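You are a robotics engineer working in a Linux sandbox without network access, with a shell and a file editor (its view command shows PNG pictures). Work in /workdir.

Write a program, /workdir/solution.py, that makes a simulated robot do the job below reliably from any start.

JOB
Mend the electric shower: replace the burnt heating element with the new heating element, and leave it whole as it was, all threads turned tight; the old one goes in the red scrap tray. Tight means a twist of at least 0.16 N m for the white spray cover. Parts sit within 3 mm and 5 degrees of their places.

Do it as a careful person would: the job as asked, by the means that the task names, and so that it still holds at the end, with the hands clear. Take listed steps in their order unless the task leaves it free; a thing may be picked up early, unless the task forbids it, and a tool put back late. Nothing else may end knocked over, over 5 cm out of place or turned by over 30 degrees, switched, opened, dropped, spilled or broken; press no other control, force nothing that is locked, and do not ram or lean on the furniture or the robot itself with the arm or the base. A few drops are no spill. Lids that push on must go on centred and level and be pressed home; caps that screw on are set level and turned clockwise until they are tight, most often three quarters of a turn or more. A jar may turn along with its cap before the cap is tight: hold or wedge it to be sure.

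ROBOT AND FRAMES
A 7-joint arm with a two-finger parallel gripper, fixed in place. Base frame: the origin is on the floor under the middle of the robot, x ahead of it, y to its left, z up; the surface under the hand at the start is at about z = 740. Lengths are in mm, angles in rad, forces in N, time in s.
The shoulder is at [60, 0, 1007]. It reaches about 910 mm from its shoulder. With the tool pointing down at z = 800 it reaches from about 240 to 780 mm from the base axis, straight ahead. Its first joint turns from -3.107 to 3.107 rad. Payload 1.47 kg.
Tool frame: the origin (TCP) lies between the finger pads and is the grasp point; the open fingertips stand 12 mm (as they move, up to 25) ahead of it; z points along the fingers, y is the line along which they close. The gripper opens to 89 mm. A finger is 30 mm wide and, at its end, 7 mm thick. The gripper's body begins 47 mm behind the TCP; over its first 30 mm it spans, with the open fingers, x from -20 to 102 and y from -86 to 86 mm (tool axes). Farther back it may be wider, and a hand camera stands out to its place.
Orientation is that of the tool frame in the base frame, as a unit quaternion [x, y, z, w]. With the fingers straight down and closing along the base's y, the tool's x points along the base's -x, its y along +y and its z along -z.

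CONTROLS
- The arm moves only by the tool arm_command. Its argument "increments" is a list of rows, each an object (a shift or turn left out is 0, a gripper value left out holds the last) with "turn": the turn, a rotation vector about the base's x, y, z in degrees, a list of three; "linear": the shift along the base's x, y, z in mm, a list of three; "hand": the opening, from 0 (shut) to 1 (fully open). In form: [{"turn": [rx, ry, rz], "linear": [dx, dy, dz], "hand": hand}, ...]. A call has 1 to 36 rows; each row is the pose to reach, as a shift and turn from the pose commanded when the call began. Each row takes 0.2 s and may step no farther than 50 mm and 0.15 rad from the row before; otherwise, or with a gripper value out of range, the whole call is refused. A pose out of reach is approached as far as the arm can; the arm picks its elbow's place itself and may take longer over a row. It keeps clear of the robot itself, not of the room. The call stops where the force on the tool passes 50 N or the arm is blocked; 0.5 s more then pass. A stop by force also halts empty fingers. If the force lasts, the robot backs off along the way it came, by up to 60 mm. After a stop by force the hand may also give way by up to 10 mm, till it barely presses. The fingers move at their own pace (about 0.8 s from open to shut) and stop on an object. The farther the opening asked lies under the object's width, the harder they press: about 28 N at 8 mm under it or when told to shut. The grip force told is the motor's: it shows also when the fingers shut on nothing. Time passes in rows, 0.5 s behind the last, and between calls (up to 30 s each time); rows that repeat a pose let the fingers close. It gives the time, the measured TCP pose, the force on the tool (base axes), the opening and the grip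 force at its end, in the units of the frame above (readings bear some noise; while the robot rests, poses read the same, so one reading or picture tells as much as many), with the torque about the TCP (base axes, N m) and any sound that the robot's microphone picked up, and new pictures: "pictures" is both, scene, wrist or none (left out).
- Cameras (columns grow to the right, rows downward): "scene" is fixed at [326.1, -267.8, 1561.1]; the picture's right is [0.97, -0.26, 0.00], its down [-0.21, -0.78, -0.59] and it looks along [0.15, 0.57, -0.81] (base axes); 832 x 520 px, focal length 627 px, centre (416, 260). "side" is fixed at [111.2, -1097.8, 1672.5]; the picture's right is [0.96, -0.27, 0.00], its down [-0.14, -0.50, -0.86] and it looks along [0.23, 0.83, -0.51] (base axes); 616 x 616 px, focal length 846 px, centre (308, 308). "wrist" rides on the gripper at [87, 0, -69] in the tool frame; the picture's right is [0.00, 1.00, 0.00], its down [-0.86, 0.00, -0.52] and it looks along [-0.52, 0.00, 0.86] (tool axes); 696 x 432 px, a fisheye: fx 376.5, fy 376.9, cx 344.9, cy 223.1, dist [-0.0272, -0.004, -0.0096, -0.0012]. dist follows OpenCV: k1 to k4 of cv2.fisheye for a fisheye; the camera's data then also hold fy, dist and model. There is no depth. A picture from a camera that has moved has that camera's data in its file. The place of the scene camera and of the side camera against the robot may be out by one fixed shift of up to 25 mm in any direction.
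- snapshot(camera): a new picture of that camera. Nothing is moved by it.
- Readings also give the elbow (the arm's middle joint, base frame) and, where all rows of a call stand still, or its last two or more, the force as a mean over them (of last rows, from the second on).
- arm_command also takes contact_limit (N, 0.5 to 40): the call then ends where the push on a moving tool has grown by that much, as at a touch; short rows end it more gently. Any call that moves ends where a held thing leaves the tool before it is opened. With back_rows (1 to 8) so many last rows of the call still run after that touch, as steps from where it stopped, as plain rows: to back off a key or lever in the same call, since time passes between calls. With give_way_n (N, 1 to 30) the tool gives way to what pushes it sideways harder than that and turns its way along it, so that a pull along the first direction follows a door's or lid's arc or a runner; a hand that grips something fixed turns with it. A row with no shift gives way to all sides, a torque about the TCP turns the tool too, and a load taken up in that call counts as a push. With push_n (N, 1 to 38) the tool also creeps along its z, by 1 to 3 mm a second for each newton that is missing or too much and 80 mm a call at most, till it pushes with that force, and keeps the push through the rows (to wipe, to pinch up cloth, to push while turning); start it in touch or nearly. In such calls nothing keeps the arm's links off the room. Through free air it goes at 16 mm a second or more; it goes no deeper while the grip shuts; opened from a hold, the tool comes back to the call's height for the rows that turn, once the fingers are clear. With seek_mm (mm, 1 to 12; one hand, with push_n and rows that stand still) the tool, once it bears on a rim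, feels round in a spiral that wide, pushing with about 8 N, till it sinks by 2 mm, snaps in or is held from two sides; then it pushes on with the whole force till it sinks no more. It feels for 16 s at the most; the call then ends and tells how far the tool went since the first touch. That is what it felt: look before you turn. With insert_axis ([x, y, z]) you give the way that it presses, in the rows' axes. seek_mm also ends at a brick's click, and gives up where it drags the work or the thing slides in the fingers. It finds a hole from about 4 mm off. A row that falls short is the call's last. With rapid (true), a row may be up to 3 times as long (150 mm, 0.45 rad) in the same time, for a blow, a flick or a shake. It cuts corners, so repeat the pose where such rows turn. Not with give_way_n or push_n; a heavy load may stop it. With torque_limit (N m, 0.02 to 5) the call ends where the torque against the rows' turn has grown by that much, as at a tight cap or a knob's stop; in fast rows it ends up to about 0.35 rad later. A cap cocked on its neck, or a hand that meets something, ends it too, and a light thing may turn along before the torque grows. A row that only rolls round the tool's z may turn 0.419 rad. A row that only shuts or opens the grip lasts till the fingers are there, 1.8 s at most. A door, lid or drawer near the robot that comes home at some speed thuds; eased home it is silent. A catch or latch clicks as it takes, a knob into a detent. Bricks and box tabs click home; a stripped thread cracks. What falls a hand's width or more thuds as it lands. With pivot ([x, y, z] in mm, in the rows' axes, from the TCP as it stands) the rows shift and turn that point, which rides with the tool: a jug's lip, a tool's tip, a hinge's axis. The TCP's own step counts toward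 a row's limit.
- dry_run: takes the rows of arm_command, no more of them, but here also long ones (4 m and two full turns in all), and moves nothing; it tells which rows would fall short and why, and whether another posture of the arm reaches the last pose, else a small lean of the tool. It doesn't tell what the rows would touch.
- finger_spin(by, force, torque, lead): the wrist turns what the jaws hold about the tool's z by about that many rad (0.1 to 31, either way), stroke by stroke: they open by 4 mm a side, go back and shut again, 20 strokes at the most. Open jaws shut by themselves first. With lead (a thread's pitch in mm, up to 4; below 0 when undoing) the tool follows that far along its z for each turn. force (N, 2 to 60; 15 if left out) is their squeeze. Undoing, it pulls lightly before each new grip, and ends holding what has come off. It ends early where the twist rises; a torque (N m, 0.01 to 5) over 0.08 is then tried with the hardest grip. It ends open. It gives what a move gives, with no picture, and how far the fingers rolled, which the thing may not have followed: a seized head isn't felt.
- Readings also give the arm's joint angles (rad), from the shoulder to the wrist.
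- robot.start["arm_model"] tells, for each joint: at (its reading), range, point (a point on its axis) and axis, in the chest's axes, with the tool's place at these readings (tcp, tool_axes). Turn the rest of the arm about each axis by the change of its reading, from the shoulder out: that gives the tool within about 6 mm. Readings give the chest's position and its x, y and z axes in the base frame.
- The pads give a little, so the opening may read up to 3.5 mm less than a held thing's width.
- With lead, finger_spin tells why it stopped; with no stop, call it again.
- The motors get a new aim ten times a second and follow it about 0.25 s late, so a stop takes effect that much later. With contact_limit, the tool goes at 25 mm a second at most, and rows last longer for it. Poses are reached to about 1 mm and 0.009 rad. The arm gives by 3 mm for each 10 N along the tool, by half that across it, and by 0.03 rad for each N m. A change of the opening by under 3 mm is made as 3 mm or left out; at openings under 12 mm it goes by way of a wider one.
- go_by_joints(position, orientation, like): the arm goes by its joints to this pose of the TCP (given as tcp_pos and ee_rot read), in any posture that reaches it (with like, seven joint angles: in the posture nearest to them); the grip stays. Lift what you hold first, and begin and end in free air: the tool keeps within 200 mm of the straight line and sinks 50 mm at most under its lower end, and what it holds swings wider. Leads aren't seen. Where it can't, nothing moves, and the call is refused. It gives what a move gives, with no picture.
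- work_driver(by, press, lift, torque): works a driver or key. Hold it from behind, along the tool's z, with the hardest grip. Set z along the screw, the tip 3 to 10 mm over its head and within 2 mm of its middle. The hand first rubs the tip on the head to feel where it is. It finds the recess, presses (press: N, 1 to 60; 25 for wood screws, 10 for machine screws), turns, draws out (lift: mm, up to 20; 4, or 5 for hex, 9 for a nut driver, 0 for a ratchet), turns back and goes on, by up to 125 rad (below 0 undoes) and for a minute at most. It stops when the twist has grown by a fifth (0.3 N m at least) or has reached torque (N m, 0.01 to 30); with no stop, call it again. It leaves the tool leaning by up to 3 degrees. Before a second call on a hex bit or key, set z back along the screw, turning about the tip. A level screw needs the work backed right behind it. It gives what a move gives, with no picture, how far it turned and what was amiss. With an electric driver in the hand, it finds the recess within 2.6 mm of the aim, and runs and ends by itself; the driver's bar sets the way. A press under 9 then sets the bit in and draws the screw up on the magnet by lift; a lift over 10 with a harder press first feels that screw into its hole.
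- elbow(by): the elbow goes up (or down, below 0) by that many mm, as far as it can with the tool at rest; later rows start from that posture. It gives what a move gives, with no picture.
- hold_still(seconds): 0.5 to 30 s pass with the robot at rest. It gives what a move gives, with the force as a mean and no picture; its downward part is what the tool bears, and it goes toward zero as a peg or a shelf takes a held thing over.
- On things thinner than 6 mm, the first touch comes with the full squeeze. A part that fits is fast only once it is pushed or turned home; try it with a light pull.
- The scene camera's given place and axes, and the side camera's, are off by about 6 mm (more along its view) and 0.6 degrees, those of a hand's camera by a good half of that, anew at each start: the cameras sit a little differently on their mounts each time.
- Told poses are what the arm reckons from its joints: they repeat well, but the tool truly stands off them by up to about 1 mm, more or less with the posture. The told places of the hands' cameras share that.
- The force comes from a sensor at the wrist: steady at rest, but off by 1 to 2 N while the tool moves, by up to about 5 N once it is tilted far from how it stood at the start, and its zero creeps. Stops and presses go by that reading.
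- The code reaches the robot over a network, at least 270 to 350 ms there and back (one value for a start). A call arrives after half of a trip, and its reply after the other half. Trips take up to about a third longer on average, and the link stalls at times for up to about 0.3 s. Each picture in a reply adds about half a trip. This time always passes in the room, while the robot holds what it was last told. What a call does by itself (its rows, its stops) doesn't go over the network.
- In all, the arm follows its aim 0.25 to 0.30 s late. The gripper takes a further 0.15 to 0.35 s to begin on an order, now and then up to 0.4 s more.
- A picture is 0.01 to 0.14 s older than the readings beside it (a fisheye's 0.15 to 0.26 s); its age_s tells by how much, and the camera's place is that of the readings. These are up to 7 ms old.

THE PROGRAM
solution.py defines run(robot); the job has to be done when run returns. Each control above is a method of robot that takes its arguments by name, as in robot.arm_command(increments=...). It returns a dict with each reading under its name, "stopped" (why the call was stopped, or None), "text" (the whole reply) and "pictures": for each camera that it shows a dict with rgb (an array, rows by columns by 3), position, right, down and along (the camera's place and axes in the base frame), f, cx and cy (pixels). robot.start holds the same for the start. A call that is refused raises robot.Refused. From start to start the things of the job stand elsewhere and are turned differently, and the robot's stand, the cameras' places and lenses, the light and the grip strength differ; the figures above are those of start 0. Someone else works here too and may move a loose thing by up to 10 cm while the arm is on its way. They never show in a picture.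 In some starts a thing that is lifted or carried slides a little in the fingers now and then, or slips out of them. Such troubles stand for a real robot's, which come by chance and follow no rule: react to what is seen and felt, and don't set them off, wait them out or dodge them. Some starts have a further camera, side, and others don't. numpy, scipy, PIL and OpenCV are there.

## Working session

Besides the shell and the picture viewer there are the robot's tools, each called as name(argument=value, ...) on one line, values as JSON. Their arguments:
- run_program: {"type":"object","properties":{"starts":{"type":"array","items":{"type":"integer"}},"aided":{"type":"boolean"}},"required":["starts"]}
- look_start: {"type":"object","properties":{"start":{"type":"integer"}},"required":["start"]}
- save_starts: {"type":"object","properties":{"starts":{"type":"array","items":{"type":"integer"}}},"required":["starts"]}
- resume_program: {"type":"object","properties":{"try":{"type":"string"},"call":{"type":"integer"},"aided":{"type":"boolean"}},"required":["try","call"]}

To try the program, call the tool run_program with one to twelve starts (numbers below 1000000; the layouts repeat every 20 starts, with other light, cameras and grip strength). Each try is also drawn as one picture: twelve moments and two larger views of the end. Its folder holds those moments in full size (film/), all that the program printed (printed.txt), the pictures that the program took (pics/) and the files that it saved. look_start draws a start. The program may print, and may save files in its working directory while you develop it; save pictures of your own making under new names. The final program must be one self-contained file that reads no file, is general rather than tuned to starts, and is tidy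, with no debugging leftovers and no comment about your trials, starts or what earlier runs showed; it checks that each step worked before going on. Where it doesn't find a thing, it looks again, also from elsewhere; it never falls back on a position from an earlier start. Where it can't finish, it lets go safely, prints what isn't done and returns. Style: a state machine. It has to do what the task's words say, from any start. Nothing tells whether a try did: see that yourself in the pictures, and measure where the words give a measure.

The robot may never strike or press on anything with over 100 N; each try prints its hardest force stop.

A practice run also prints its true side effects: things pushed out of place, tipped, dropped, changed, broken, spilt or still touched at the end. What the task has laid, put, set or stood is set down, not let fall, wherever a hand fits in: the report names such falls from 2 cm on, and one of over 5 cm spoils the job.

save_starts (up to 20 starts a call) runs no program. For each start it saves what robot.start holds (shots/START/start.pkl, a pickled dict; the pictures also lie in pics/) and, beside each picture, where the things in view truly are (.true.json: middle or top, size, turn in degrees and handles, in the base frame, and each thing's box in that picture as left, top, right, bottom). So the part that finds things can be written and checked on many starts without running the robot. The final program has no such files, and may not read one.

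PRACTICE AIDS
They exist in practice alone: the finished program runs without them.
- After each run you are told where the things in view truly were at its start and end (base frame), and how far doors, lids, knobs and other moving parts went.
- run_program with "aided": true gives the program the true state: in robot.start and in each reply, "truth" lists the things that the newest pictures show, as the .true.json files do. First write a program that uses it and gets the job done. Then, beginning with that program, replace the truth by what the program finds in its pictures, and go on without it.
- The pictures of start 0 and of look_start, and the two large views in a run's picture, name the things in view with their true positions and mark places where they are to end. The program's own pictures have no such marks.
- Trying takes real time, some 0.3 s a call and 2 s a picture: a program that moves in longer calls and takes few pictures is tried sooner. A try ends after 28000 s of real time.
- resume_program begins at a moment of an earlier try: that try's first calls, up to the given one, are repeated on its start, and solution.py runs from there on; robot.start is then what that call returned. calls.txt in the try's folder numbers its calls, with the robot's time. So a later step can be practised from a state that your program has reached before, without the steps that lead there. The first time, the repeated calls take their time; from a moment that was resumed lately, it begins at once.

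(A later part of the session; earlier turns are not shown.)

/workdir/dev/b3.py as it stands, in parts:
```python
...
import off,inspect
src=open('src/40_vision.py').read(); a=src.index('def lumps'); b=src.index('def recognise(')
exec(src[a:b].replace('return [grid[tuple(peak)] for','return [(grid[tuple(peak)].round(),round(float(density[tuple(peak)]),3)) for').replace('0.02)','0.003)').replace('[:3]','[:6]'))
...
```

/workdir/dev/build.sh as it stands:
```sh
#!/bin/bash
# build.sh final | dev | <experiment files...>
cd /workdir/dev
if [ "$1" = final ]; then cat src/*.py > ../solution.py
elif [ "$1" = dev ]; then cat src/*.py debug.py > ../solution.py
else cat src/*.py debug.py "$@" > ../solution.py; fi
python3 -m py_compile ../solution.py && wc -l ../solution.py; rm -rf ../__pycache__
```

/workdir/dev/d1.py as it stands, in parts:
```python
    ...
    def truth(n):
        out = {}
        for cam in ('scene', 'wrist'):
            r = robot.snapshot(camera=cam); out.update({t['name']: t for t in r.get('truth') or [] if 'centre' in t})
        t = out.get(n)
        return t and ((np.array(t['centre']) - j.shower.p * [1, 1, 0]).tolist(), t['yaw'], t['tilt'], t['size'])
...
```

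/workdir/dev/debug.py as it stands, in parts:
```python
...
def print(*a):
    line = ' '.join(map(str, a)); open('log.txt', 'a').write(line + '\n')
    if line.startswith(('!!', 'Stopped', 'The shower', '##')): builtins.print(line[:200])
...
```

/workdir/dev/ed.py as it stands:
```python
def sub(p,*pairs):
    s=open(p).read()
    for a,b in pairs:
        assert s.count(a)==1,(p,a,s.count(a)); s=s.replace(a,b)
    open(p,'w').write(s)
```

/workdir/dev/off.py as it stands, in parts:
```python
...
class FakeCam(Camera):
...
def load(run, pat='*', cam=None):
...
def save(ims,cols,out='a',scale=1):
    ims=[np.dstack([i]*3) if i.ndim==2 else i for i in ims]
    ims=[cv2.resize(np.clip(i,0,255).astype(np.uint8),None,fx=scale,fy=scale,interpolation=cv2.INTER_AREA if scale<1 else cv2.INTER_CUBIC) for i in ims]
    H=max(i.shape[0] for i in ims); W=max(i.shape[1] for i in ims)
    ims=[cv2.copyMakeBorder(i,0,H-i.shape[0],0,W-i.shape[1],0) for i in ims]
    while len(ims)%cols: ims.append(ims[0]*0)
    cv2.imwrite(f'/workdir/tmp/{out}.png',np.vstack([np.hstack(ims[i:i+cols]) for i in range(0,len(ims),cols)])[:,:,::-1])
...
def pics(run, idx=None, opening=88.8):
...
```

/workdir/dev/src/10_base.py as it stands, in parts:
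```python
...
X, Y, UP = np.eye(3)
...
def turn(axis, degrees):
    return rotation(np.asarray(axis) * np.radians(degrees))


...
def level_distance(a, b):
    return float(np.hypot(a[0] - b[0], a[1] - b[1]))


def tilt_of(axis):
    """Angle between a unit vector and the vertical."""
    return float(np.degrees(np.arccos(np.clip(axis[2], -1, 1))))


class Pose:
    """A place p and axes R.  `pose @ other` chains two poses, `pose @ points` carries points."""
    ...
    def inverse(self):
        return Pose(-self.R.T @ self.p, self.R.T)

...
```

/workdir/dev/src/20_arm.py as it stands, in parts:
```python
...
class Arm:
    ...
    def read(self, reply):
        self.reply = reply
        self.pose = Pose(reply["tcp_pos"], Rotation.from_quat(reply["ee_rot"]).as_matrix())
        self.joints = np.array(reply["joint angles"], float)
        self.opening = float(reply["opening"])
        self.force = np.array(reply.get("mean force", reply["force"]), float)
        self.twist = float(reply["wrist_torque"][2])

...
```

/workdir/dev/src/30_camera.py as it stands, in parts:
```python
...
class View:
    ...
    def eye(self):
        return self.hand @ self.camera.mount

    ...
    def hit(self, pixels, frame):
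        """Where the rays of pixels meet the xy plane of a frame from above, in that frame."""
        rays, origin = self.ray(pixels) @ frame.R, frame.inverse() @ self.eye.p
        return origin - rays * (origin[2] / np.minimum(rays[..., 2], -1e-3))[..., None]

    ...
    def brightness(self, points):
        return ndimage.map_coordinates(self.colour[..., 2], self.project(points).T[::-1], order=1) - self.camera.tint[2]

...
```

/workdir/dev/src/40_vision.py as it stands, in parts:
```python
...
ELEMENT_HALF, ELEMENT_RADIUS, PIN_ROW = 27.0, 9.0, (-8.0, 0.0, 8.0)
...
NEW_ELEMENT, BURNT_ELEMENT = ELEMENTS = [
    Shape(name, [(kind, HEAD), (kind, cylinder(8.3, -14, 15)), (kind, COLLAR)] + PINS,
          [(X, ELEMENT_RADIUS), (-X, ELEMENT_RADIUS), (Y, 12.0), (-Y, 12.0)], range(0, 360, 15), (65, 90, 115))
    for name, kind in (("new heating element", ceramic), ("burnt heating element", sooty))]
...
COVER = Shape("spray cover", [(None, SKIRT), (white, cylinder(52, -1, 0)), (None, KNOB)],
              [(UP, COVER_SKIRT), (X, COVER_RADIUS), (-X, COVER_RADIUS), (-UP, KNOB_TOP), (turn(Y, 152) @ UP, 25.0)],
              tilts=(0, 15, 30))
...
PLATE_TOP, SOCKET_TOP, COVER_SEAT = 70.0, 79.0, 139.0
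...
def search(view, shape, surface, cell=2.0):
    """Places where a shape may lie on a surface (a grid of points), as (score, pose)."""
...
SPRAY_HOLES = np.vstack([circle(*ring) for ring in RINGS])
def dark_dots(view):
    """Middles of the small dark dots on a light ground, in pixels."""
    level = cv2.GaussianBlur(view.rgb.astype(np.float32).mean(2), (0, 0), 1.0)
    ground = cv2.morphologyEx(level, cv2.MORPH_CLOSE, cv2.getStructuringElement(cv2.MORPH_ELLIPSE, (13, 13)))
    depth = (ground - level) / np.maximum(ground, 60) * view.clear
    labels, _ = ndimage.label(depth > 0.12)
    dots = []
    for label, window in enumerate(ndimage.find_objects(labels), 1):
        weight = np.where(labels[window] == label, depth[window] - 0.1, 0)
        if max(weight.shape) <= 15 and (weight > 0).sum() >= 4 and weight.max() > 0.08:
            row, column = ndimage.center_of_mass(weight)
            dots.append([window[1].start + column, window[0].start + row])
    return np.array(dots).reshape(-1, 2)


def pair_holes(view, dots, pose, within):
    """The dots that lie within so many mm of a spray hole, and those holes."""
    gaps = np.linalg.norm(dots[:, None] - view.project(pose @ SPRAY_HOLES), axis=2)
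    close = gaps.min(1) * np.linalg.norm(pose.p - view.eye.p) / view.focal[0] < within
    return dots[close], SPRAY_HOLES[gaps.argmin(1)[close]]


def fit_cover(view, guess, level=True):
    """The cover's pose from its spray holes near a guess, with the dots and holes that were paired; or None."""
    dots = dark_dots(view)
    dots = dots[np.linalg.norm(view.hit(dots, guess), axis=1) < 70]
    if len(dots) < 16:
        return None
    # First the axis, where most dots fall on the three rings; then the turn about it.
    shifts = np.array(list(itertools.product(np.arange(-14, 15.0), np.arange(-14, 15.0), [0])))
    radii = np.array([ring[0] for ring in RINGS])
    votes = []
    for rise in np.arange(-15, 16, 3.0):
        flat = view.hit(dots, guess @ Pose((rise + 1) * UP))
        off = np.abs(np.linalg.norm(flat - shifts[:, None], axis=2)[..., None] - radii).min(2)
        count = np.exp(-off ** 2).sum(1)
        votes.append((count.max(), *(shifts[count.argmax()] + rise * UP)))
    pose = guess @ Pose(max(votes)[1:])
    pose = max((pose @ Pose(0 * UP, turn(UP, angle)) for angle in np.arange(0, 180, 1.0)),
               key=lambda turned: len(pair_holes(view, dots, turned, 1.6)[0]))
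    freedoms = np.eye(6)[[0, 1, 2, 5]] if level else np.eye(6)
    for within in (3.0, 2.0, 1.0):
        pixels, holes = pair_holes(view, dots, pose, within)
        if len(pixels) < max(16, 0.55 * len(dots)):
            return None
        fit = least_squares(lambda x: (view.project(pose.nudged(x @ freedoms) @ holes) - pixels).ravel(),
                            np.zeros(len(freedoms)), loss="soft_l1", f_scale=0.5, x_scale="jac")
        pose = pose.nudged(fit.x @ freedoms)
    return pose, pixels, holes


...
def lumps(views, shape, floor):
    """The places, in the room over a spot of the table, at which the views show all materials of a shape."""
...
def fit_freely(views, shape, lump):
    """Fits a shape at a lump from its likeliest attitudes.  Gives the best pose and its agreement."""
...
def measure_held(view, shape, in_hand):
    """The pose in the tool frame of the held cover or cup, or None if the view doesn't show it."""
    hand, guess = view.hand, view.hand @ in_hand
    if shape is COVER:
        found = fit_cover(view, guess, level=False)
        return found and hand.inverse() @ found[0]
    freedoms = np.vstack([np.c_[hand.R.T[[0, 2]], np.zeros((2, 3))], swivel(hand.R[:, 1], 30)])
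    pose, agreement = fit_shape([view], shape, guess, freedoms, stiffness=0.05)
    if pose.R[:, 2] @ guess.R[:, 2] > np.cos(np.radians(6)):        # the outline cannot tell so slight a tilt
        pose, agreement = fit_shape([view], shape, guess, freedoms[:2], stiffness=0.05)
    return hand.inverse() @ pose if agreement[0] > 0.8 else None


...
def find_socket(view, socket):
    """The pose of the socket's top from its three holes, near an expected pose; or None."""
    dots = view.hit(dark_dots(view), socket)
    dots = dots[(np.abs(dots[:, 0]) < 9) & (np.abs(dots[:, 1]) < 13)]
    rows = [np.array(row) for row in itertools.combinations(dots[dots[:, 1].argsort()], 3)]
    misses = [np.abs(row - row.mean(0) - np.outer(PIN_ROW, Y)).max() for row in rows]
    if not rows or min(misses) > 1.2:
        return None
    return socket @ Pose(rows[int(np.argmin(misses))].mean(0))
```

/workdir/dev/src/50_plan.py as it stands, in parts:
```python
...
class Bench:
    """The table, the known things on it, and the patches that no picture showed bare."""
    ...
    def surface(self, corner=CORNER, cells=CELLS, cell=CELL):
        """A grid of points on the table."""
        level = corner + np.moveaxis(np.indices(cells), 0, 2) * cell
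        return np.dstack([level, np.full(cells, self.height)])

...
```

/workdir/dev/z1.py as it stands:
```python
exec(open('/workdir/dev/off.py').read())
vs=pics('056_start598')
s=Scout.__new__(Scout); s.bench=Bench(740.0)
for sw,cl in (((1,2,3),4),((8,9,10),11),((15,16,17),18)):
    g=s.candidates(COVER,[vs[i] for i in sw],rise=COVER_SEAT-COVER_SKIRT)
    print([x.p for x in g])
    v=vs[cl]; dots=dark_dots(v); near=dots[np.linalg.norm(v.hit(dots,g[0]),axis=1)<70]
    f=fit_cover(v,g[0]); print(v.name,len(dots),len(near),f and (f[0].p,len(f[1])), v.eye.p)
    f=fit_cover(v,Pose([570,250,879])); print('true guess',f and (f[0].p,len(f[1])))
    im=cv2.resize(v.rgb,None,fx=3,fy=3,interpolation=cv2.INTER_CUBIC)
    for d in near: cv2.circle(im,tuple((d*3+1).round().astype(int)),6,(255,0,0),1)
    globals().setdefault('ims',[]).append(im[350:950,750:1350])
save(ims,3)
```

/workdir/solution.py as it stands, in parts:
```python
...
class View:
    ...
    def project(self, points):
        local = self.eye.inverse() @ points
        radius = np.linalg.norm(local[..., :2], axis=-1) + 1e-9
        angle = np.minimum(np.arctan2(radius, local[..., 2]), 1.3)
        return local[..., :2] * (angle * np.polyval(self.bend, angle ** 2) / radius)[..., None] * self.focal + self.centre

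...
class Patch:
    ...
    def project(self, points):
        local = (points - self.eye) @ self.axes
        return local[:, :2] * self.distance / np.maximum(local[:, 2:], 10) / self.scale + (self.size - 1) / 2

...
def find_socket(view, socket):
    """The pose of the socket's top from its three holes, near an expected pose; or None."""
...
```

```bash
cd /workdir/dev; cat > z3.py <<'E'
exec(open('/workdir/dev/off.py').read())
from multiprocessing import Pool
import collections
C=[0.18]
def dark_dots(view):
    c=C[0]
    level = cv2.GaussianBlur(view.rgb.astype(np.float32).mean(2), (0, 0), 1.0)
    ground = cv2.morphologyEx(level, cv2.MORPH_CLOSE, cv2.getStructuringElement(cv2.MORPH_ELLIPSE, (13, 13)))
    depth = (ground - level) / np.maximum(ground, 60) * view.clear
    if c>0:
        labels, _ = ndimage.label(depth > c*2/3); base=c*5/9; peak=c*4/9
        dots = []
        for label, window in enumerate(ndimage.find_objects(labels), 1):
            weight = np.where(labels[window] == label, depth[window] - base, 0)
            if max(weight.shape) <= 15 and (weight > 0).sum() >= 4 and weight.max() > peak:
                row, column = ndimage.center_of_mass(weight)
                dots.append([window[1].start + column, window[0].start + row])
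        return np.array(dots).reshape(-1, 2)
    c=-c
    excess = depth - np.maximum(0.33 * ndimage.maximum_filter(depth, 7), c/2)
    labels, _ = ndimage.label(excess > 0)
    dots = []
    for label, window in enumerate(ndimage.find_objects(labels), 1):
        weight = np.where(labels[window] == label, excess[window], 0)
        if max(weight.shape) <= 15 and (weight > 0).sum() >= 4 and weight.max() > c/2:
            row, column = ndimage.center_of_mass(weight)
            dots.append([window[1].start + column, window[0].start + row])
    return np.array(dots).reshape(-1, 2)
VAR=[0.18,0.13,0.10]
def one(run):
    out=[]; rng=np.random.default_rng(1)
    for v in load(run):
        t=v.truth.get('white spray cover'); kind=v.name[4:]
        if not t or t['tilt']>3: continue
        if kind not in ('survey-survey','gauge-calibrate','unscrew-approach','pick-approach','tighten-approach','inspect-inspect') and not (v.d['part']=='spray cover' and ('look_in_hand' in kind or 'examine' in kind)): continue
        if kind=='pick-approach' and v.d['part']!='spray cover': continue
        true=np.array(t['centre'])+[0,0,29.5]; dist=np.linalg.norm(true-v.eye.p)
        if dist>370: continue
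        if kind=='gauge-calibrate' and v.name[:3] not in ('007','009','010'): continue
        g=Pose(true+rng.uniform(-4,4,3)); rgb=v.rgb
        kind='held' if 'hand' in kind else 'examine' if 'examine' in kind else kind
        for blur in (0,0.9):
            v.rgb=cv2.GaussianBlur(rgb,(0,0),blur) if blur else rgb
            for c in VAR:
                C[0]=c; f=fit_cover(v,g,level=kind not in('held','inspect-inspect','examine'))
                d=dark_dots(v); n=np.sum(np.linalg.norm(v.hit(d,g),axis=1)<70)
                out.append((kind,blur,c,(len(f[1]),len(f[1])/n,*(f[0].p-true),tilt_of(f[0].R[:,2])-t['tilt']) if f else None))
    return out
runs=[r for r in sorted(os.listdir('/workdir/runs')) if r[:3] in ('052','053','054')]
res=sum(Pool(2).map(one,runs),[])
G=collections.defaultdict(list)
for k,b,c,x in res: G[k,b,c].append(x)
for key in sorted(G):
    a=np.array([x for x in G[key] if x]); 
    print(key,len(a),'/',len(G[key]), '' if not len(a) else f'pairs min {a[:,0].min():.0f} med {np.median(a[:,0]):.0f} share min {a[:,1].min():.2f} err mean {a[:,2:].mean(0)} sd {a[:,2:].std(0)}')
E
OMP_NUM_THREADS=1 timeout 570 python3 z3.py
```

```text
('examine', 0, 0.1) 36 / 36 pairs min 46 med 50 share min 0.63 err mean [0.09 0.19 0.61 0.24] sd [0.44 0.43 0.44 0.11]
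('examine', 0, 0.13) 36 / 36 pairs min 36 med 51 share min 0.67 err mean [0.09 0.18 0.61 0.24] sd [0.45 0.42 0.46 0.11]
('examine', 0, 0.18) 35 / 36 pairs min 16 med 50 share min 0.68 err mean [0.08 0.18 0.63 0.25] sd [0.46 0.42 0.44 0.16]
('examine', 0.9, 0.1) 36 / 36 pairs min 27 med 52 share min 0.65 err mean [0.1  0.19 0.56 0.28] sd [0.45 0.45 0.47 0.17]
('examine', 0.9, 0.13) 34 / 36 pairs min 21 med 50 share min 0.68 err mean [0.05 0.16 0.54 0.24] sd [0.45 0.42 0.44 0.12]
('examine', 0.9, 0.18) 19 / 36 pairs min 16 med 30 share min 0.69 err mean [ 0.02 -0.02  0.44  0.37] sd [0.36 0.32 0.4  0.34]
('gauge-calibrate', 0, 0.1) 86 / 90 pairs min 49 med 64 share min 0.56 err mean [-0.32  0.43 -0.12  0.  ] sd [2.57 2.56 4.31 0.  ]
('gauge-calibrate', 0, 0.13) 86 / 90 pairs min 50 med 64 share min 0.61 err mean [-0.32  0.43 -0.12  0.  ] sd [2.57 2.56 4.32 0.  ]
('gauge-calibrate', 0, 0.18) 87 / 90 pairs min 50 med 63 share min 0.57 err mean [-0.39  0.49 -0.04  0.  ] sd [2.64 2.61 4.35 0.  ]
('gauge-calibrate', 0.9, 0.1) 88 / 90 pairs min 50 med 64 share min 0.55 err mean [-0.34  0.39 -0.23  0.  ] sd [2.56 2.54 4.3  0.  ]
('gauge-calibrate', 0.9, 0.13) 90 / 90 pairs min 50 med 63 share min 0.57 err mean [-0.47  0.46 -0.17  0.  ] sd [2.68 2.57 4.33 0.  ]
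('gauge-calibrate', 0.9, 0.18) 89 / 90 pairs min 27 med 59 share min 0.64 err mean [-0.43  0.48 -0.14  0.  ] sd [2.67 2.59 4.34 0.  ]
('held', 0, 0.1) 85 / 90 pairs min 35 med 39 share min 0.56 err mean [-0.03 -0.03  0.13  0.27] sd [0.47 0.42 0.58 0.2 ]
('held', 0, 0.13) 90 / 90 pairs min 34 med 38 share min 0.56 err mean [-0.03 -0.04  0.14  0.27] sd [0.46 0.41 0.58 0.19]
('held', 0, 0.18) 90 / 90 pairs min 34 med 37 share min 0.55 err mean [-0.03 -0.03  0.14  0.27] sd [0.46 0.41 0.58 0.19]
('held', 0.9, 0.1) 90 / 90 pairs min 34 med 38 share min 0.58 err mean [-0.05 -0.04  0.12  0.26] sd [0.46 0.41 0.58 0.19]
('held', 0.9, 0.13) 90 / 90 pairs min 34 med 38 share min 0.60 err mean [-0.05 -0.04  0.11  0.26] sd [0.46 0.41 0.58 0.19]
('held', 0.9, 0.18) 90 / 90 pairs min 33 med 37 share min 0.59 err mean [-0.04 -0.03  0.11  0.27] sd [0.46 0.41 0.58 0.19]
('inspect-inspect', 0, 0.1) 29 / 30 pairs min 50 med 65 share min 0.61 err mean [ 0.02 -0.19 -0.18  0.24] sd [0.25 0.44 0.55 0.1 ]
('inspect-inspect', 0, 0.13) 30 / 30 pairs min 50 med 51 share min 0.60 err mean [ 0.03 -0.18 -0.2   0.24] sd [0.25 0.43 0.56 0.1 ]
('inspect-inspect', 0, 0.18) 30 / 30 pairs min 50 med 58 share min 0.63 err mean [ 0.04 -0.18 -0.21  0.24] sd [0.25 0.43 0.56 0.09]
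('inspect-inspect', 0.9, 0.1) 30 / 30 pairs min 50 med 58 share min 0.62 err mean [ 0.02 -0.19 -0.23  0.25] sd [0.25 0.44 0.56 0.1 ]
('inspect-inspect', 0.9, 0.13) 30 / 30 pairs min 50 med 51 share min 0.65 err mean [ 0.03 -0.18 -0.23  0.25] sd [0.25 0.44 0.56 0.1 ]
('inspect-inspect', 0.9, 0.18) 30 / 30 pairs min 50 med 58 share min 0.68 err mean [ 0.03 -0.18 -0.23  0.25] sd [0.25 0.44 0.56 0.09]
('pick-approach', 0, 0.1) 34 / 34 pairs min 44 med 50 share min 0.58 err mean [-0.12  0.08  0.83  0.  ] sd [0.42 0.43 0.37 0.  ]
('pick-approach', 0, 0.13) 34 / 34 pairs min 42 med 50 share min 0.62 err mean [-0.12  0.08  0.83  0.  ] sd [0.41 0.43 0.37 0.  ]
('pick-approach', 0, 0.18) 34 / 34 pairs min 42 med 50 share min 0.69 err mean [-0.11  0.08  0.83  0.  ] sd [0.41 0.43 0.37 0.  ]
('pick-approach', 0.9, 0.1) 34 / 34 pairs min 43 med 50 share min 0.65 err mean [-0.13  0.07  0.81  0.  ] sd [0.42 0.43 0.38 0.  ]
('pick-approach', 0.9, 0.13) 34 / 34 pairs min 41 med 50 share min 0.68 err mean [-0.13  0.07  0.81  0.  ] sd [0.41 0.43 0.38 0.  ]
('pick-approach', 0.9, 0.18) 34 / 34 pairs min 41 med 50 share min 0.71 err mean [-0.12  0.07  0.81  0.  ] sd [0.41 0.43 0.38 0.  ]
('survey-survey', 0, 0.1) 120 / 120 pairs min 20 med 50 share min 0.63 err mean [0.45 1.37 0.23 0.  ] sd [2.38 2.55 4.75 0.  ]
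('survey-survey', 0, 0.13) 120 / 120 pairs min 16 med 49 share min 0.66 err mean [0.45 1.38 0.25 0.  ] sd [2.38 2.57 4.73 0.  ]
('survey-survey', 0, 0.18) 104 / 120 pairs min 16 med 34 share min 0.59 err mean [0.49 1.18 0.68 0.  ] sd [2.43 2.53 4.8  0.  ]
('survey-survey', 0.9, 0.1) 119 / 120 pairs min 16 med 44 share min 0.67 err mean [0.49 1.32 0.13 0.  ] sd [2.38 2.56 4.76 0.  ]
('survey-survey', 0.9, 0.13) 101 / 120 pairs min 16 med 28 share min 0.59 err mean [0.53 1.26 0.83 0.  ] sd [2.45 2.52 4.57 0.  ]
('survey-survey', 0.9, 0.18) 20 / 120 pairs min 16 med 30 share min 0.62 err mean [0.75 1.5  2.   0.  ] sd [2.56 2.65 3.39 0.  ]
('tighten-approach', 0, 0.1) 30 / 30 pairs min 49 med 51 share min 0.57 err mean [ 0.11 -0.1  -0.03  0.  ] sd [0.27 0.39 0.52 0.  ]
('tighten-approach', 0, 0.13) 30 / 30 pairs min 49 med 51 share min 0.60 err mean [ 0.11 -0.1  -0.03  0.  ] sd [0.27 0.39 0.53 0.  ]
('tighten-approach', 0, 0.18) 30 / 30 pairs min 49 med 50 share min 0.64 err mean [ 0.11 -0.1  -0.02  0.  ] sd [0.27 0.39 0.52 0.  ]
('tighten-approach', 0.9, 0.1) 30 / 30 pairs min 49 med 50 share min 0.65 err mean [ 0.1  -0.1  -0.04  0.  ] sd [0.27 0.39 0.53 0.  ]
('tighten-approach', 0.9, 0.13) 30 / 30 pairs min 49 med 50 share min 0.62 err mean [ 0.1  -0.1  -0.04  0.  ] sd [0.27 0.39 0.53 0.  ]
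('tighten-approach', 0.9, 0.18) 30 / 30 pairs min 50 med 50 share min 0.65 err mean [ 0.11 -0.1  -0.04  0.  ] sd [0.27 0.39 0.52 0.  ]
('unscrew-approach', 0, 0.1) 31 / 31 pairs min 50 med 66 share min 0.59 err mean [ 0.15 -0.1  -0.03  0.  ] sd [0.28 0.44 0.49 0.  ]
('unscrew-approach', 0, 0.13) 31 / 31 pairs min 50 med 66 share min 0.62 err mean [ 0.15 -0.1  -0.03  0.  ] sd [0.28 0.44 0.5  0.  ]
('unscrew-approach', 0, 0.18) 31 / 31 pairs min 50 med 66 share min 0.64 err mean [ 0.16 -0.1  -0.03  0.  ] sd [0.28 0.44 0.5  0.  ]
('unscrew-approach', 0.9, 0.1) 31 / 31 pairs min 50 med 65 share min 0.66 err mean [ 0.14 -0.1  -0.05  0.  ] sd [0.28 0.44 0.49 0.  ]
('unscrew-approach', 0.9, 0.13) 31 / 31 pairs min 50 med 51 share min 0.64 err mean [ 0.14 -0.1  -0.04  0.  ] sd [0.28 0.44 0.5  0.  ]
('unscrew-approach', 0.9, 0.18) 31 / 31 pairs min 50 med 50 share min 0.66 err mean [ 0.15 -0.1  -0.04  0.  ] sd [0.28 0.45 0.5  0.  ]
```

```bash
cd /workdir/dev; cp ../solution.py /workdir/dev/final_v2.py; cat > z4.py <<'E'
exec(open('/workdir/dev/off.py').read())
ims=[]
for run,i,y in (('056_start595',28,300),('056_start595',33,300),('056_start598',42,250),('056_start596',28,250),('056_start594',42,400),('056_start594',43,400)):
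    v=pics(run,[i],opening=19)[0]
    sock=Pose([570,y,819])
    d=v.hit(dark_dots(v),sock); d=d[(abs(d[:,0])<14)&(abs(d[:,1])<16)]
    print(run,i,d[:,:2].round(1).tolist(),find_socket(v,sock) is not None)
    c=v.project(sock.p).astype(int)
    ims.append(v.rgb[c[1]-50:c[1]+110,c[0]-70:c[0]+70])
save(ims,6,scale=2.2)
E
OMP_NUM_THREADS=1 python3 z4.py; grep -h "pins\b\|holes" ../runs/05[234]_*/log.txt | cut -c1-150 | awk 'NR<=8'
```

```text
056_start595 28 [[0.6, -8.8], [0.5, -0.5], [0.6, 7.4]] True
056_start595 33 [[1.2, -8.7], [1.1, -0.5], [1.3, 7.6]] True
056_start598 42 [[4.5, -8.3], [4.4, -0.2], [4.4, 8.1]] True
056_start596 28 [[9.9, 0.6], [9.9, 9.5], [10.0, -8.0]] False
056_start594 42 [[3.7, -8.2], [3.9, 0.1], [3.9, 8.5]] True
056_start594 43 [[3.5, -8.0], [3.6, 0.2], [3.6, 8.2]] True
   pins 31 (array([ 0.46, -0.26,  0.  ]), array([16.27, -0.26, 57.7 ])) [0.56] ([570.0, 250.0, 855.0], 2)
   holes [-0.44  0.16  0.  ]
   pins 35 (array([ 0.56, -0.88,  0.  ]), array([17.1 , -0.88, 59.08])) [0.43] ([569.0, 350.0, 855.0], 2)
   holes [-0.46  0.13  0.  ]
   pins 31 (array([0.97, 0.99, 0.  ]), array([16.71,  1.  , 59.22])) [0.59] ([569.0, 50.0, 856.0], 2)
   holes [-0.53 -0.14  0.  ]
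   pins 31 (array([-1.15,  0.07,  0.  ]), array([18.21,  0.06, 57.68])) [0.66] ([569.0, 350.0, 855.0], 3)
   holes [-0.46 -0.08  0.  ]
```

View /workdir/tmp/a.png

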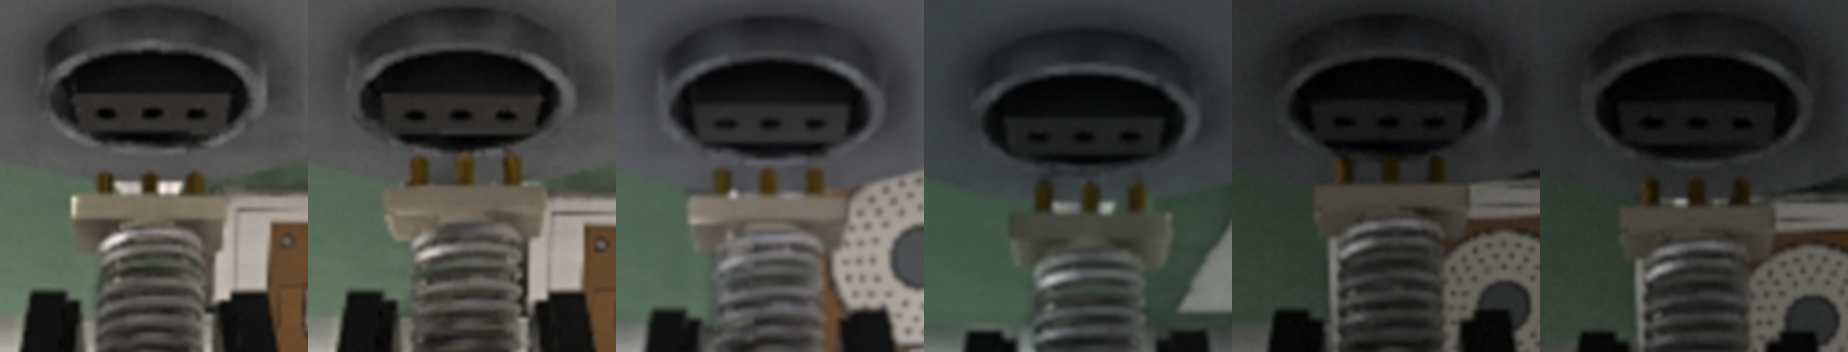

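```bash
cd /workdir/dev; python3 - <<'E'
from ed import sub
sub('src/40_vision.py',
('''def dark_dots(view):
    """Middles of the small dark dots on a light ground, in pixels."""''','''def dark_dots(view, contrast=0.12):
    """Middles of the small dots that are darker than their ground by that share, in pixels."""'''),
('ndimage.label(depth > 0.12)','ndimage.label(depth > contrast)'),
('depth[window] - 0.1, 0)','depth[window] - 0.83 * contrast, 0)'),
('weight.max() > 0.08:','weight.max() > 0.67 * contrast:'),
('''def pair_holes(view, dots, pose, within):
    """The dots that lie within so many mm of a spray hole, and those holes."""
    gaps = np.linalg.norm(dots[:, None] - view.project(pose @ SPRAY_HOLES), axis=2)
    close = gaps.min(1) * np.linalg.norm(pose.p - view.eye.p) / view.focal[0] < within
    return dots[close], SPRAY_HOLES[gaps.argmin(1)[close]]
''','''def nearest_holes(view, dots, pose):
    """For each dot: how many mm it lies from the nearest spray hole, and that hole."""
    gaps = np.linalg.norm(dots[:, None] - view.project(pose @ SPRAY_HOLES), axis=2)
    return gaps.min(1) * np.linalg.norm(pose.p - view.eye.p) / view.focal[0], SPRAY_HOLES[gaps.argmin(1)]
'''),
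('''    dots = dark_dots(view)
    dots = dots[np.linalg.norm(view.hit(dots, guess), axis=1) < 70]''','''    dots = dark_dots(view, contrast=0.07)
    dots = dots[np.linalg.norm(view.hit(dots, guess), axis=1) < 70]'''),
('''    pose = max((pose @ Pose(0 * UP, turn(UP, angle)) for angle in np.arange(0, 180, 1.0)),
               key=lambda turned: len(pair_holes(view, dots, turned, 1.6)[0]))
    freedoms = np.eye(6)[[0, 1, 2, 5]] if level else np.eye(6)
    for within in (3.0, 2.0, 1.0):
        pixels, holes = pair_holes(view, dots, pose, within)
        if len(pixels) < max(16, 0.55 * len(dots)):
            return None
''','''    freedoms = np.eye(6)[[0, 1, 2, 5]] if level else np.eye(6)
    for within in (3.0, 2.0, 1.0):
        pose = max((pose @ Pose(0 * UP, turn(UP, angle)) for angle in np.arange(0, 180, 1.0)),
                   key=lambda turned: np.exp(-3 * (nearest_holes(view, dots, turned)[0] / within) ** 2).sum())
        gaps, holes = nearest_holes(view, dots, pose)
        pixels, holes = dots[gaps < within], holes[gaps < within]
        among_holes = np.abs(np.linalg.norm(view.hit(dots, pose), axis=1) - radii[1]) < 12
        if len(pixels) < max(16, 0.6 * among_holes.sum()):
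            return None
'''))
E
cat > z3.py <<'E'
exec(open('/workdir/dev/off.py').read())
from multiprocessing import Pool
import collections
def one(run):
    out=[]; rng=np.random.default_rng(1)
    for v in load(run):
        t=v.truth.get('white spray cover'); kind=v.name[4:]
        if not t or t['tilt']>3: continue
        if kind not in ('survey-survey','gauge-calibrate','unscrew-approach','pick-approach','tighten-approach','inspect-inspect') and not (v.d['part']=='spray cover' and ('look_in_hand' in kind or 'examine' in kind)): continue
        if kind=='pick-approach' and v.d['part']!='spray cover': continue
        true=np.array(t['centre'])+[0,0,29.5]; dist=np.linalg.norm(true-v.eye.p)
        if dist>370: continue
        if kind=='gauge-calibrate' and v.name[:3] not in ('007','009','010'): continue
        kind='held' if 'hand' in kind else 'examine' if 'examine' in kind else kind
        level=kind not in('held','inspect-inspect','examine')
        g=Pose(true+rng.uniform(-4,4,3),np.eye(3) if level else turn(Y,rng.uniform(-6,6))); rgb=v.rgb
        for blur in (0,0.9):
            v.rgb=cv2.GaussianBlur(rgb,(0,0),blur) if blur else rgb
            f=fit_cover(v,g,level=level)
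            if f: d=dark_dots(v,0.07); n=np.sum(abs(np.linalg.norm(v.hit(d,f[0]),axis=1)-38)<12)
            out.append((kind,blur,(len(f[1]),len(f[1])/n,*(f[0].p-true),tilt_of(f[0].R[:,2])-t['tilt']) if f else None))
    return out
runs=[r for r in sorted(os.listdir('/workdir/runs')) if r[:3] in ('052','053','054')]
t=time.time(); res=sum(Pool(2).map(one,runs),[]); print((time.time()-t)*2/len(res))
G=collections.defaultdict(list)
for k,b,x in res: G[k,b].append(x)
for key in sorted(G):
    a=np.array([x for x in G[key] if x]); 
    print(key,len(a),'/',len(G[key]), '' if not len(a) else f'pairs min {a[:,0].min():.0f} med {np.median(a[:,0]):.0f} share min {a[:,1].min():.2f} err mean {a[:,2:].mean(0)} sd {a[:,2:].std(0)}')
E
OMP_NUM_THREADS=1 timeout 570 python3 z3.py; OMP_NUM_THREADS=1 python3 z1.py
```

```text
0.17884085442135494
('examine', 0) 36 / 36 pairs min 56 med 66 share min 0.95 err mean [0.09 0.2  0.57 0.22] sd [0.43 0.43 0.43 0.14]
('examine', 0.9) 36 / 36 pairs min 26 med 64 share min 0.97 err mean [0.09 0.19 0.5  0.24] sd [0.43 0.44 0.44 0.16]
('gauge-calibrate', 0) 90 / 90 pairs min 62 med 66 share min 0.95 err mean [-0.47  0.47 -0.16  0.  ] sd [2.68 2.57 4.32 0.  ]
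('gauge-calibrate', 0.9) 90 / 90 pairs min 62 med 66 share min 0.97 err mean [-0.47  0.46 -0.2   0.  ] sd [2.68 2.57 4.32 0.  ]
('held', 0) 89 / 90 pairs min 34 med 43 share min 0.76 err mean [-0.06 -0.04  0.14  0.28] sd [0.45 0.41 0.58 0.19]
('held', 0.9) 90 / 90 pairs min 38 med 42 share min 0.91 err mean [-0.07 -0.03  0.1   0.27] sd [0.46 0.41 0.58 0.19]
('inspect-inspect', 0) 30 / 30 pairs min 65 med 66 share min 0.94 err mean [ 0.02 -0.18 -0.23  0.25] sd [0.25 0.44 0.56 0.1 ]
('inspect-inspect', 0.9) 30 / 30 pairs min 65 med 66 share min 0.98 err mean [ 0.01 -0.18 -0.27  0.26] sd [0.25 0.44 0.56 0.1 ]
('pick-approach', 0) 34 / 34 pairs min 52 med 66 share min 0.97 err mean [-0.12  0.08  0.8   0.  ] sd [0.42 0.43 0.37 0.  ]
('pick-approach', 0.9) 34 / 34 pairs min 51 med 66 share min 0.98 err mean [-0.14  0.08  0.77  0.  ] sd [0.42 0.43 0.37 0.  ]
('survey-survey', 0) 120 / 120 pairs min 19 med 59 share min 0.94 err mean [0.45 1.37 0.22 0.  ] sd [2.38 2.56 4.73 0.  ]
('survey-survey', 0.9) 117 / 120 pairs min 16 med 42 share min 0.89 err mean [0.53 1.32 0.17 0.  ] sd [2.37 2.57 4.76 0.  ]
('tighten-approach', 0) 30 / 30 pairs min 64 med 66 share min 0.97 err mean [ 0.1  -0.09 -0.05  0.  ] sd [0.27 0.39 0.53 0.  ]
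('tighten-approach', 0.9) 30 / 30 pairs min 64 med 66 share min 0.99 err mean [ 0.09 -0.09 -0.07  0.  ] sd [0.27 0.39 0.53 0.  ]
('unscrew-approach', 0) 31 / 31 pairs min 63 med 66 share min 0.94 err mean [ 0.15 -0.1  -0.04  0.  ] sd [0.28 0.44 0.5  0.  ]
('unscrew-approach', 0.9) 31 / 31 pairs min 65 med 66 share min 0.98 err mean [ 0.14 -0.1  -0.07  0.  ] sd [0.28 0.44 0.5  0.  ]
[array([568., 254., 879.]), array([ 908., -320.,  879.]), array([200., 318., 879.]), array([ 436., -324.,  879.])]
010 35 16 (array([568.49, 247.94, 880.83]), 66) [ 568.8  253.8 1159.5]
true guess (array([568.49, 247.94, 880.83]), 66)
[array([568., 252., 879.]), array([214., 144., 879.]), array([ 316., -416.,  879.]), array([ 906., -310.,  879.])]
033 40 21 (array([569.69, 247.22, 881.1 ]), 66) [ 569.1  250.5 1159.4]
true guess (array([569.69, 247.22, 881.1 ]), 66)
[array([572., 246., 879.]), array([ 294., -416.,  879.]), array([ 292., -326.,  879.]), array([716., 558., 879.])]
058 51 29 (array([567.74, 249.62, 881.1 ]), 66) [ 573.4  245.6 1159.5]
true guess (array([567.74, 249.62, 881.1 ]), 66)
```

```bash
cd /workdir/dev; cat > z5.py <<'E'
exec(open('/workdir/dev/off.py').read())
from multiprocessing import Pool
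import collections
OLD={}; exec(open('/workdir/dev/final_v2.py').read(),OLD)
def one(run):
    out=[]; rng=np.random.default_rng(2)
    for v in load(run,'*look_in_hand'):
        t=v.truth.get('white spray cover')
        if not t or t['tilt']>3 or v.d['part']!='spray cover': continue
        true=np.array(t['centre'])+[0,0,29.5]
        for tilt in (0,5,10,15):
            g=Pose(true+rng.uniform(-4,4,3),turn(v.hand.R[:,1],tilt*rng.choice([-1,1]))@turn(UP,rng.uniform(0,360)))
            for name,fn,P in (('old',OLD['fit_cover'],OLD['Pose']),('new',fit_cover,Pose)):
                if name=='old':
                    vo=OLD['View'].__new__(OLD['View']); vo.__dict__.update(v.__dict__); vo.hand=P(v.hand.p,v.hand.R); vo.camera=FakeCam(); vo.camera.mount=P(v.camera.mount.p,v.camera.mount.R)
                f=fn(vo if name=='old' else v,P(g.p,g.R),level=False)
                r='none' if not f else 'ok' if np.linalg.norm(f[0].p-true)<2.5 and tilt_of(f[0].R[:,2])<t['tilt']+2 else 'WRONG'
                out.append((tilt,name,r))
                if name=='new' and r!='ok' and tilt<=5: print(run,v.name,tilt,r,g.p-true,flush=True)
    return out
runs=[r for r in sorted(os.listdir('/workdir/runs')) if r[:3] in ('052','053','054')]
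for k,n in sorted(collections.Counter(sum(Pool(2).map(one,runs),[])).items()): print(k,n)
E
OMP_NUM_THREADS=1 timeout 570 python3 z5.py
```

```text
(0, 'new', 'ok') 90
(0, 'old', 'ok') 90
(5, 'new', 'ok') 90
(5, 'old', 'none') 2
(5, 'old', 'ok') 88
(10, 'new', 'none') 57
(10, 'new', 'ok') 33
(10, 'old', 'none') 53
(10, 'old', 'ok') 37
(15, 'new', 'WRONG') 1
(15, 'new', 'none') 6
(15, 'new', 'ok') 83
(15, 'old', 'WRONG') 1
(15, 'old', 'none') 33
(15, 'old', 'ok') 56
```

```bash
cd /workdir/dev; python3 - <<'E'
from ed import sub
sub('src/40_vision.py',
('''        found = fit_cover(view, guess, level=False)
        return found and hand.inverse() @ found[0]
''','''        fits = [fit_cover(view, Pose(guess.p, turn(hand.R[:, 1], tilt) @ guess.R), level=False) for tilt in (0, -8, 8)]
        found = max(filter(None, fits), key=lambda fit: len(fit[1]), default=None)
        return found and hand.inverse() @ found[0]
'''))
E
cat > z6.py <<'E'
exec(open('/workdir/dev/off.py').read())
from multiprocessing import Pool
def depth_of(view):
    level = cv2.GaussianBlur(view.rgb.astype(np.float32).mean(2), (0, 0), 1.0)
    ground = cv2.morphologyEx(level, cv2.MORPH_CLOSE, cv2.getStructuringElement(cv2.MORPH_ELLIPSE, (13, 13)))
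    return (ground - level) / np.maximum(ground, 60) * view.clear
def one(run):
    o=dict(run=run)
    try:
        vs=pics(run,[1,2,3]); y=pics(run,[4])[0].eye.p[1]
    except Exception: return o
    b=Bench(740.); surf=b.surface(np.array([370.,y-200]),(200,200),2.0)+62*UP
    hits=[h for v in vs for h in search(v,COVER,surf)]
    o['cover']=max([s for s,p in hits if level_distance(p.p,[570,y])<25],default=0)
    try: vs=load(run,'*find_holes')
    except Exception: vs=[]
    ds=[]
    for v in vs:
        if not v.d.get('shower'): continue
        sock=Pose(*v.d['shower'])@Pose(SOCKET_TOP*UP); s=find_socket(v,sock)
        if s is None: ds.append(0); continue
        px=v.project(s@np.outer(PIN_ROW,Y)).round().astype(int); d=ndimage.maximum_filter(depth_of(v),5)
        ds.append(d[px[:,1],px[:,0]].min())
    if ds: o['socket']=min(ds)
    return o
runs={}
for r in sorted(os.listdir('/workdir/runs')):
    if 'start' in r and os.path.isdir(f'/workdir/runs/{r}/pics') and int(r[:3])>=30: runs[r.split('start')[1]]=r
res=Pool(2).map(one,list(runs.values()))
for k in ('cover','socket'):
    a=sorted((o[k],o['run']) for o in res if k in o); print(k,len(a),[(round(float(x),2),r) for x,r in a[:8]],a[len(a)//2])
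E
OMP_NUM_THREADS=1 timeout 570 python3 z6.py
```

```text
cover 119 [(0.53, '047_start504'), (0.53, '037_start3'), (0.53, '051_start530'), (0.54, '044_start431'), (0.55, '043_start437'), (0.55, '056_start596'), (0.56, '053_start563'), (0.57, '044_start435')] (0.6288520097732544, '046_start466')
socket 74 [(0.28, '036_start7'), (0.29, '040_start12'), (0.31, '054_start572'), (0.33, '037_start0'), (0.34, '051_start524'), (0.34, '052_start505'), (0.34, '043_start427'), (0.35, '037_start4')] (np.float32(0.4545843), '052_start549')
```

```bash
cd /workdir/dev; cat > z7.py <<'E'
exec(open('/workdir/dev/off.py').read())
from multiprocessing import Pool
_dd=dark_dots
def one(run):
    global dark_dots
    o=dict(run=run); out=[]
    try: vs=load(run,'*find_holes')
    except Exception: vs=[]
    for v in vs:
        if not v.d.get('shower'): continue
        sock=Pose(*v.d['shower'])@Pose(SOCKET_TOP*UP); r=[]
        for c in (0.12,0.10,0.08,0.16):
            dark_dots=lambda view:_dd(view,c)
            s=find_socket(v,sock); r.append([np.nan]*2 if s is None else (sock.inverse()@s.p)[:2])
        out.append(r)
    o['sock']=out
    try: vs=load(run,'locate-examine')
    except Exception: vs=[]
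    for name,shape in (('new heating element',NEW_ELEMENT),('burnt heating element',BURNT_ELEMENT)):
        tr=[v for v in vs if v.d['part']==name][:3]
        if len(tr)<3 or name not in tr[0].truth: continue
        c=np.array(tr[0].truth[name]['centre'],float)
        ls=[l for l in lumps(tr,shape,np.r_[c[:2],740]) if np.linalg.norm(l-c)<35]
        if not ls: o[name]=(0,0,0); continue
        pose,ag=fit_freely(tr,shape,ls[0])
        coil = pose @ np.outer(np.arange(-10, 11), UP)
        if np.linalg.norm(pose.p-c)<5: o[name]=(ag[0],ag[1],np.median([view.brightness(coil).mean() for view in tr]))
        else: o[name]=(-1,-1,0)
    return o
runs={}
for r in sorted(os.listdir('/workdir/runs')):
    if 'start' in r and os.path.exists(f'/workdir/runs/{r}/log.txt') and int(r[:3])>=36: runs[r.split('start')[1]]=r
res=Pool(2).map(one,list(runs.values()))
S=np.array(sum((o['sock'] for o in res),[])); print(len(S),np.isnan(S[...,0]).sum(0),np.nanmean(S,0),np.nanstd(S,0))
for k in ('new heating element','burnt heating element'):
    for i in range(3):
        a=sorted((round(float(o[k][i]),2),o['run'][4:]) for o in res if k in o); print(k,i,len(a),a[:6],a[-3:])
E
OMP_NUM_THREADS=1 timeout 575 python3 z7.py
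```

```text
82 [0 0 0 0] [[-0.8  -0.05]
 [-0.79 -0.05]
 [-0.79 -0.05]
 [-0.8  -0.05]] [[0.64 0.23]
 [0.64 0.23]
 [0.64 0.23]
 [0.64 0.23]]
new heating element 0 76 [(-1.0, 'start554'), (0.65, 'start449'), (0.69, 'start569'), (0.7, 'start529'), (0.71, 'start429'), (0.71, 'start438')] [(0.86, 'start573'), (0.87, 'start12'), (0.88, 'start572')]
new heating element 1 76 [(-1.0, 'start554'), (0.51, 'start449'), (0.51, 'start529'), (0.52, 'start429'), (0.53, 'start549'), (0.54, 'start468')] [(0.68, 'start433'), (0.68, 'start551'), (0.69, 'start562')]
new heating element 2 76 [(0.0, 'start554'), (0.02, 'start427'), (0.02, 'start449'), (0.02, 'start561'), (0.1, 'start567'), (0.11, 'start421')] [(0.57, 'start577'), (0.61, 'start426'), (0.66, 'start505')]
burnt heating element 0 76 [(-1.0, 'start10'), (-1.0, 'start429'), (0.63, 'start512'), (0.64, 'start421'), (0.64, 'start432'), (0.64, 'start433')] [(0.77, 'start473'), (0.78, 'start17'), (0.8, 'start12')]
burnt heating element 1 76 [(-1.0, 'start10'), (-1.0, 'start429'), (0.11, 'start473'), (0.33, 'start465'), (0.46, 'start422'), (0.47, 'start19')] [(0.66, 'start6'), (0.67, 'start505'), (0.67, 'start563')]
burnt heating element 2 76 [(-0.98, 'start465'), (-0.96, 'start466'), (-0.95, 'start473'), (-0.95, 'start529'), (-0.92, 'start569'), (-0.9, 'start516')] [(-0.52, 'start462'), (0.0, 'start10'), (0.0, 'start429')]
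```

```bash
cd /workdir/dev; python3 - <<'E'
from ed import sub
sub('src/40_vision.py',('dots = view.hit(dark_dots(view), socket)','dots = view.hit(dark_dots(view, contrast=0.09), socket)'))
E
for s in 554 10 429 473; do r=$(ls -d ../runs/0*_start$s | tail -1); echo $r; grep -E "examined.*heating|##|!!" $r/log.txt | cut -c1-170 | head -8; done
```

```text
../runs/052_start554
   examined 23 burnt heating element at [522.9 159.9 752.4] tilt 88.7 err [-0.1 -1.1 -0.6] (yaw 4.0 tilt 90) agree [0.64 0.23]
   examined 26 new heating element at [593.4 603.4 748.3] tilt 90.0 err [-0.6 -0.6 -0.7] (yaw -46.0 tilt 90) agree [0.82 0.63]
   examined 30 new heating element at [438.8 -48.5 748.3] tilt 90.0 err [-1.2 -0.5 -0.7] (yaw 113.0 tilt 90) agree [0.77 0.49]
../runs/037_start10
!! 0 park: the part has slipped from the fingers | p [ 526.  352. 1010.] op 0 call 93
../runs/043_start429
   examined 23 burnt heating element at [ 628.7 -161.1  758.3] tilt 75.2 err [-0.3 -1.1  5.3] (yaw 15.0 tilt 90) agree [0.64 0.29]
   examined 26 new heating element at [540.9 151.7 749.3] tilt 90.0 err [-0.1 -0.3  0.3] (yaw 85.0 tilt 90) agree [0.71 0.49]
!! 3 pick: there is no room for the hand with the new heating element | p [569. 120. 888.] op 89 call 151
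   examined 29 new heating element at [541.  152.1 749.3] tilt 90.0 err [-0.   0.1  0.3] (yaw 85.0 tilt 90) agree [0.76 0.5 ]
!! 3 pick: there is no room for the hand with the new heating element | p [568. 119. 890.] op 89 call 160
   examined 32 new heating element at [541.  151.8 749.3] tilt 90.0 err [ 0.  -0.2  0.3] (yaw 85.0 tilt 90) agree [0.71 0.49]
!! 3 pick: there is no room for the hand with the new heating element | p [568. 118. 889.] op 89 call 172
   examined 35 new heating element at [541.2 152.  749.3] tilt 90.0 err [ 0.2 -0.   0.3] (yaw 85.0 tilt 90) agree [0.71 0.51]
../runs/046_start473
## drop 1 at [   6. -149.  210.] -> (array([   9., -187.,   30.]), 0)
!! 1 park: the part has slipped from the fingers (test) | p [578. 127. 951.] op 62 call 115
## drop 2 at [-115. -154.  217.] -> (array([-334., -154.,    8.]), 90)
!! 2 scrap: the part has slipped from the fingers (test) | p [433. 166. 966.] op 31 call 157
   examined 26 burnt heating element None truth ([236.0, 197.0, 749.0], -125.0, 90) agree [0.99]
   examined 32 burnt heating element at [236.1 197.8 749.8] tilt 90.0 err [0.1 0.8 0.8] (yaw -125.0 tilt 90) agree [0.81 0.54]
   examined 38 burnt heating element at [420.4 159.3 755.7] tilt 85.4 err [0.4 0.3 2.7] (yaw 159.0 tilt 90) agree [0.67 0.26]
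   examined 41 new heating element at [603.5 521.9 749.8] tilt 90.0 err [-0.5  0.9  0.8] (yaw -71.0 tilt 90) agree [0.87 0.61]
```

```bash
cd /workdir/dev; ./build.sh dev; cat drops.py
```

```text
1864 ../solution.py
DROPS.update({0:1.0,1:0.0,2:0.0,3:0.0,4:0.0,5:0.6,'range':(10,300)})
```

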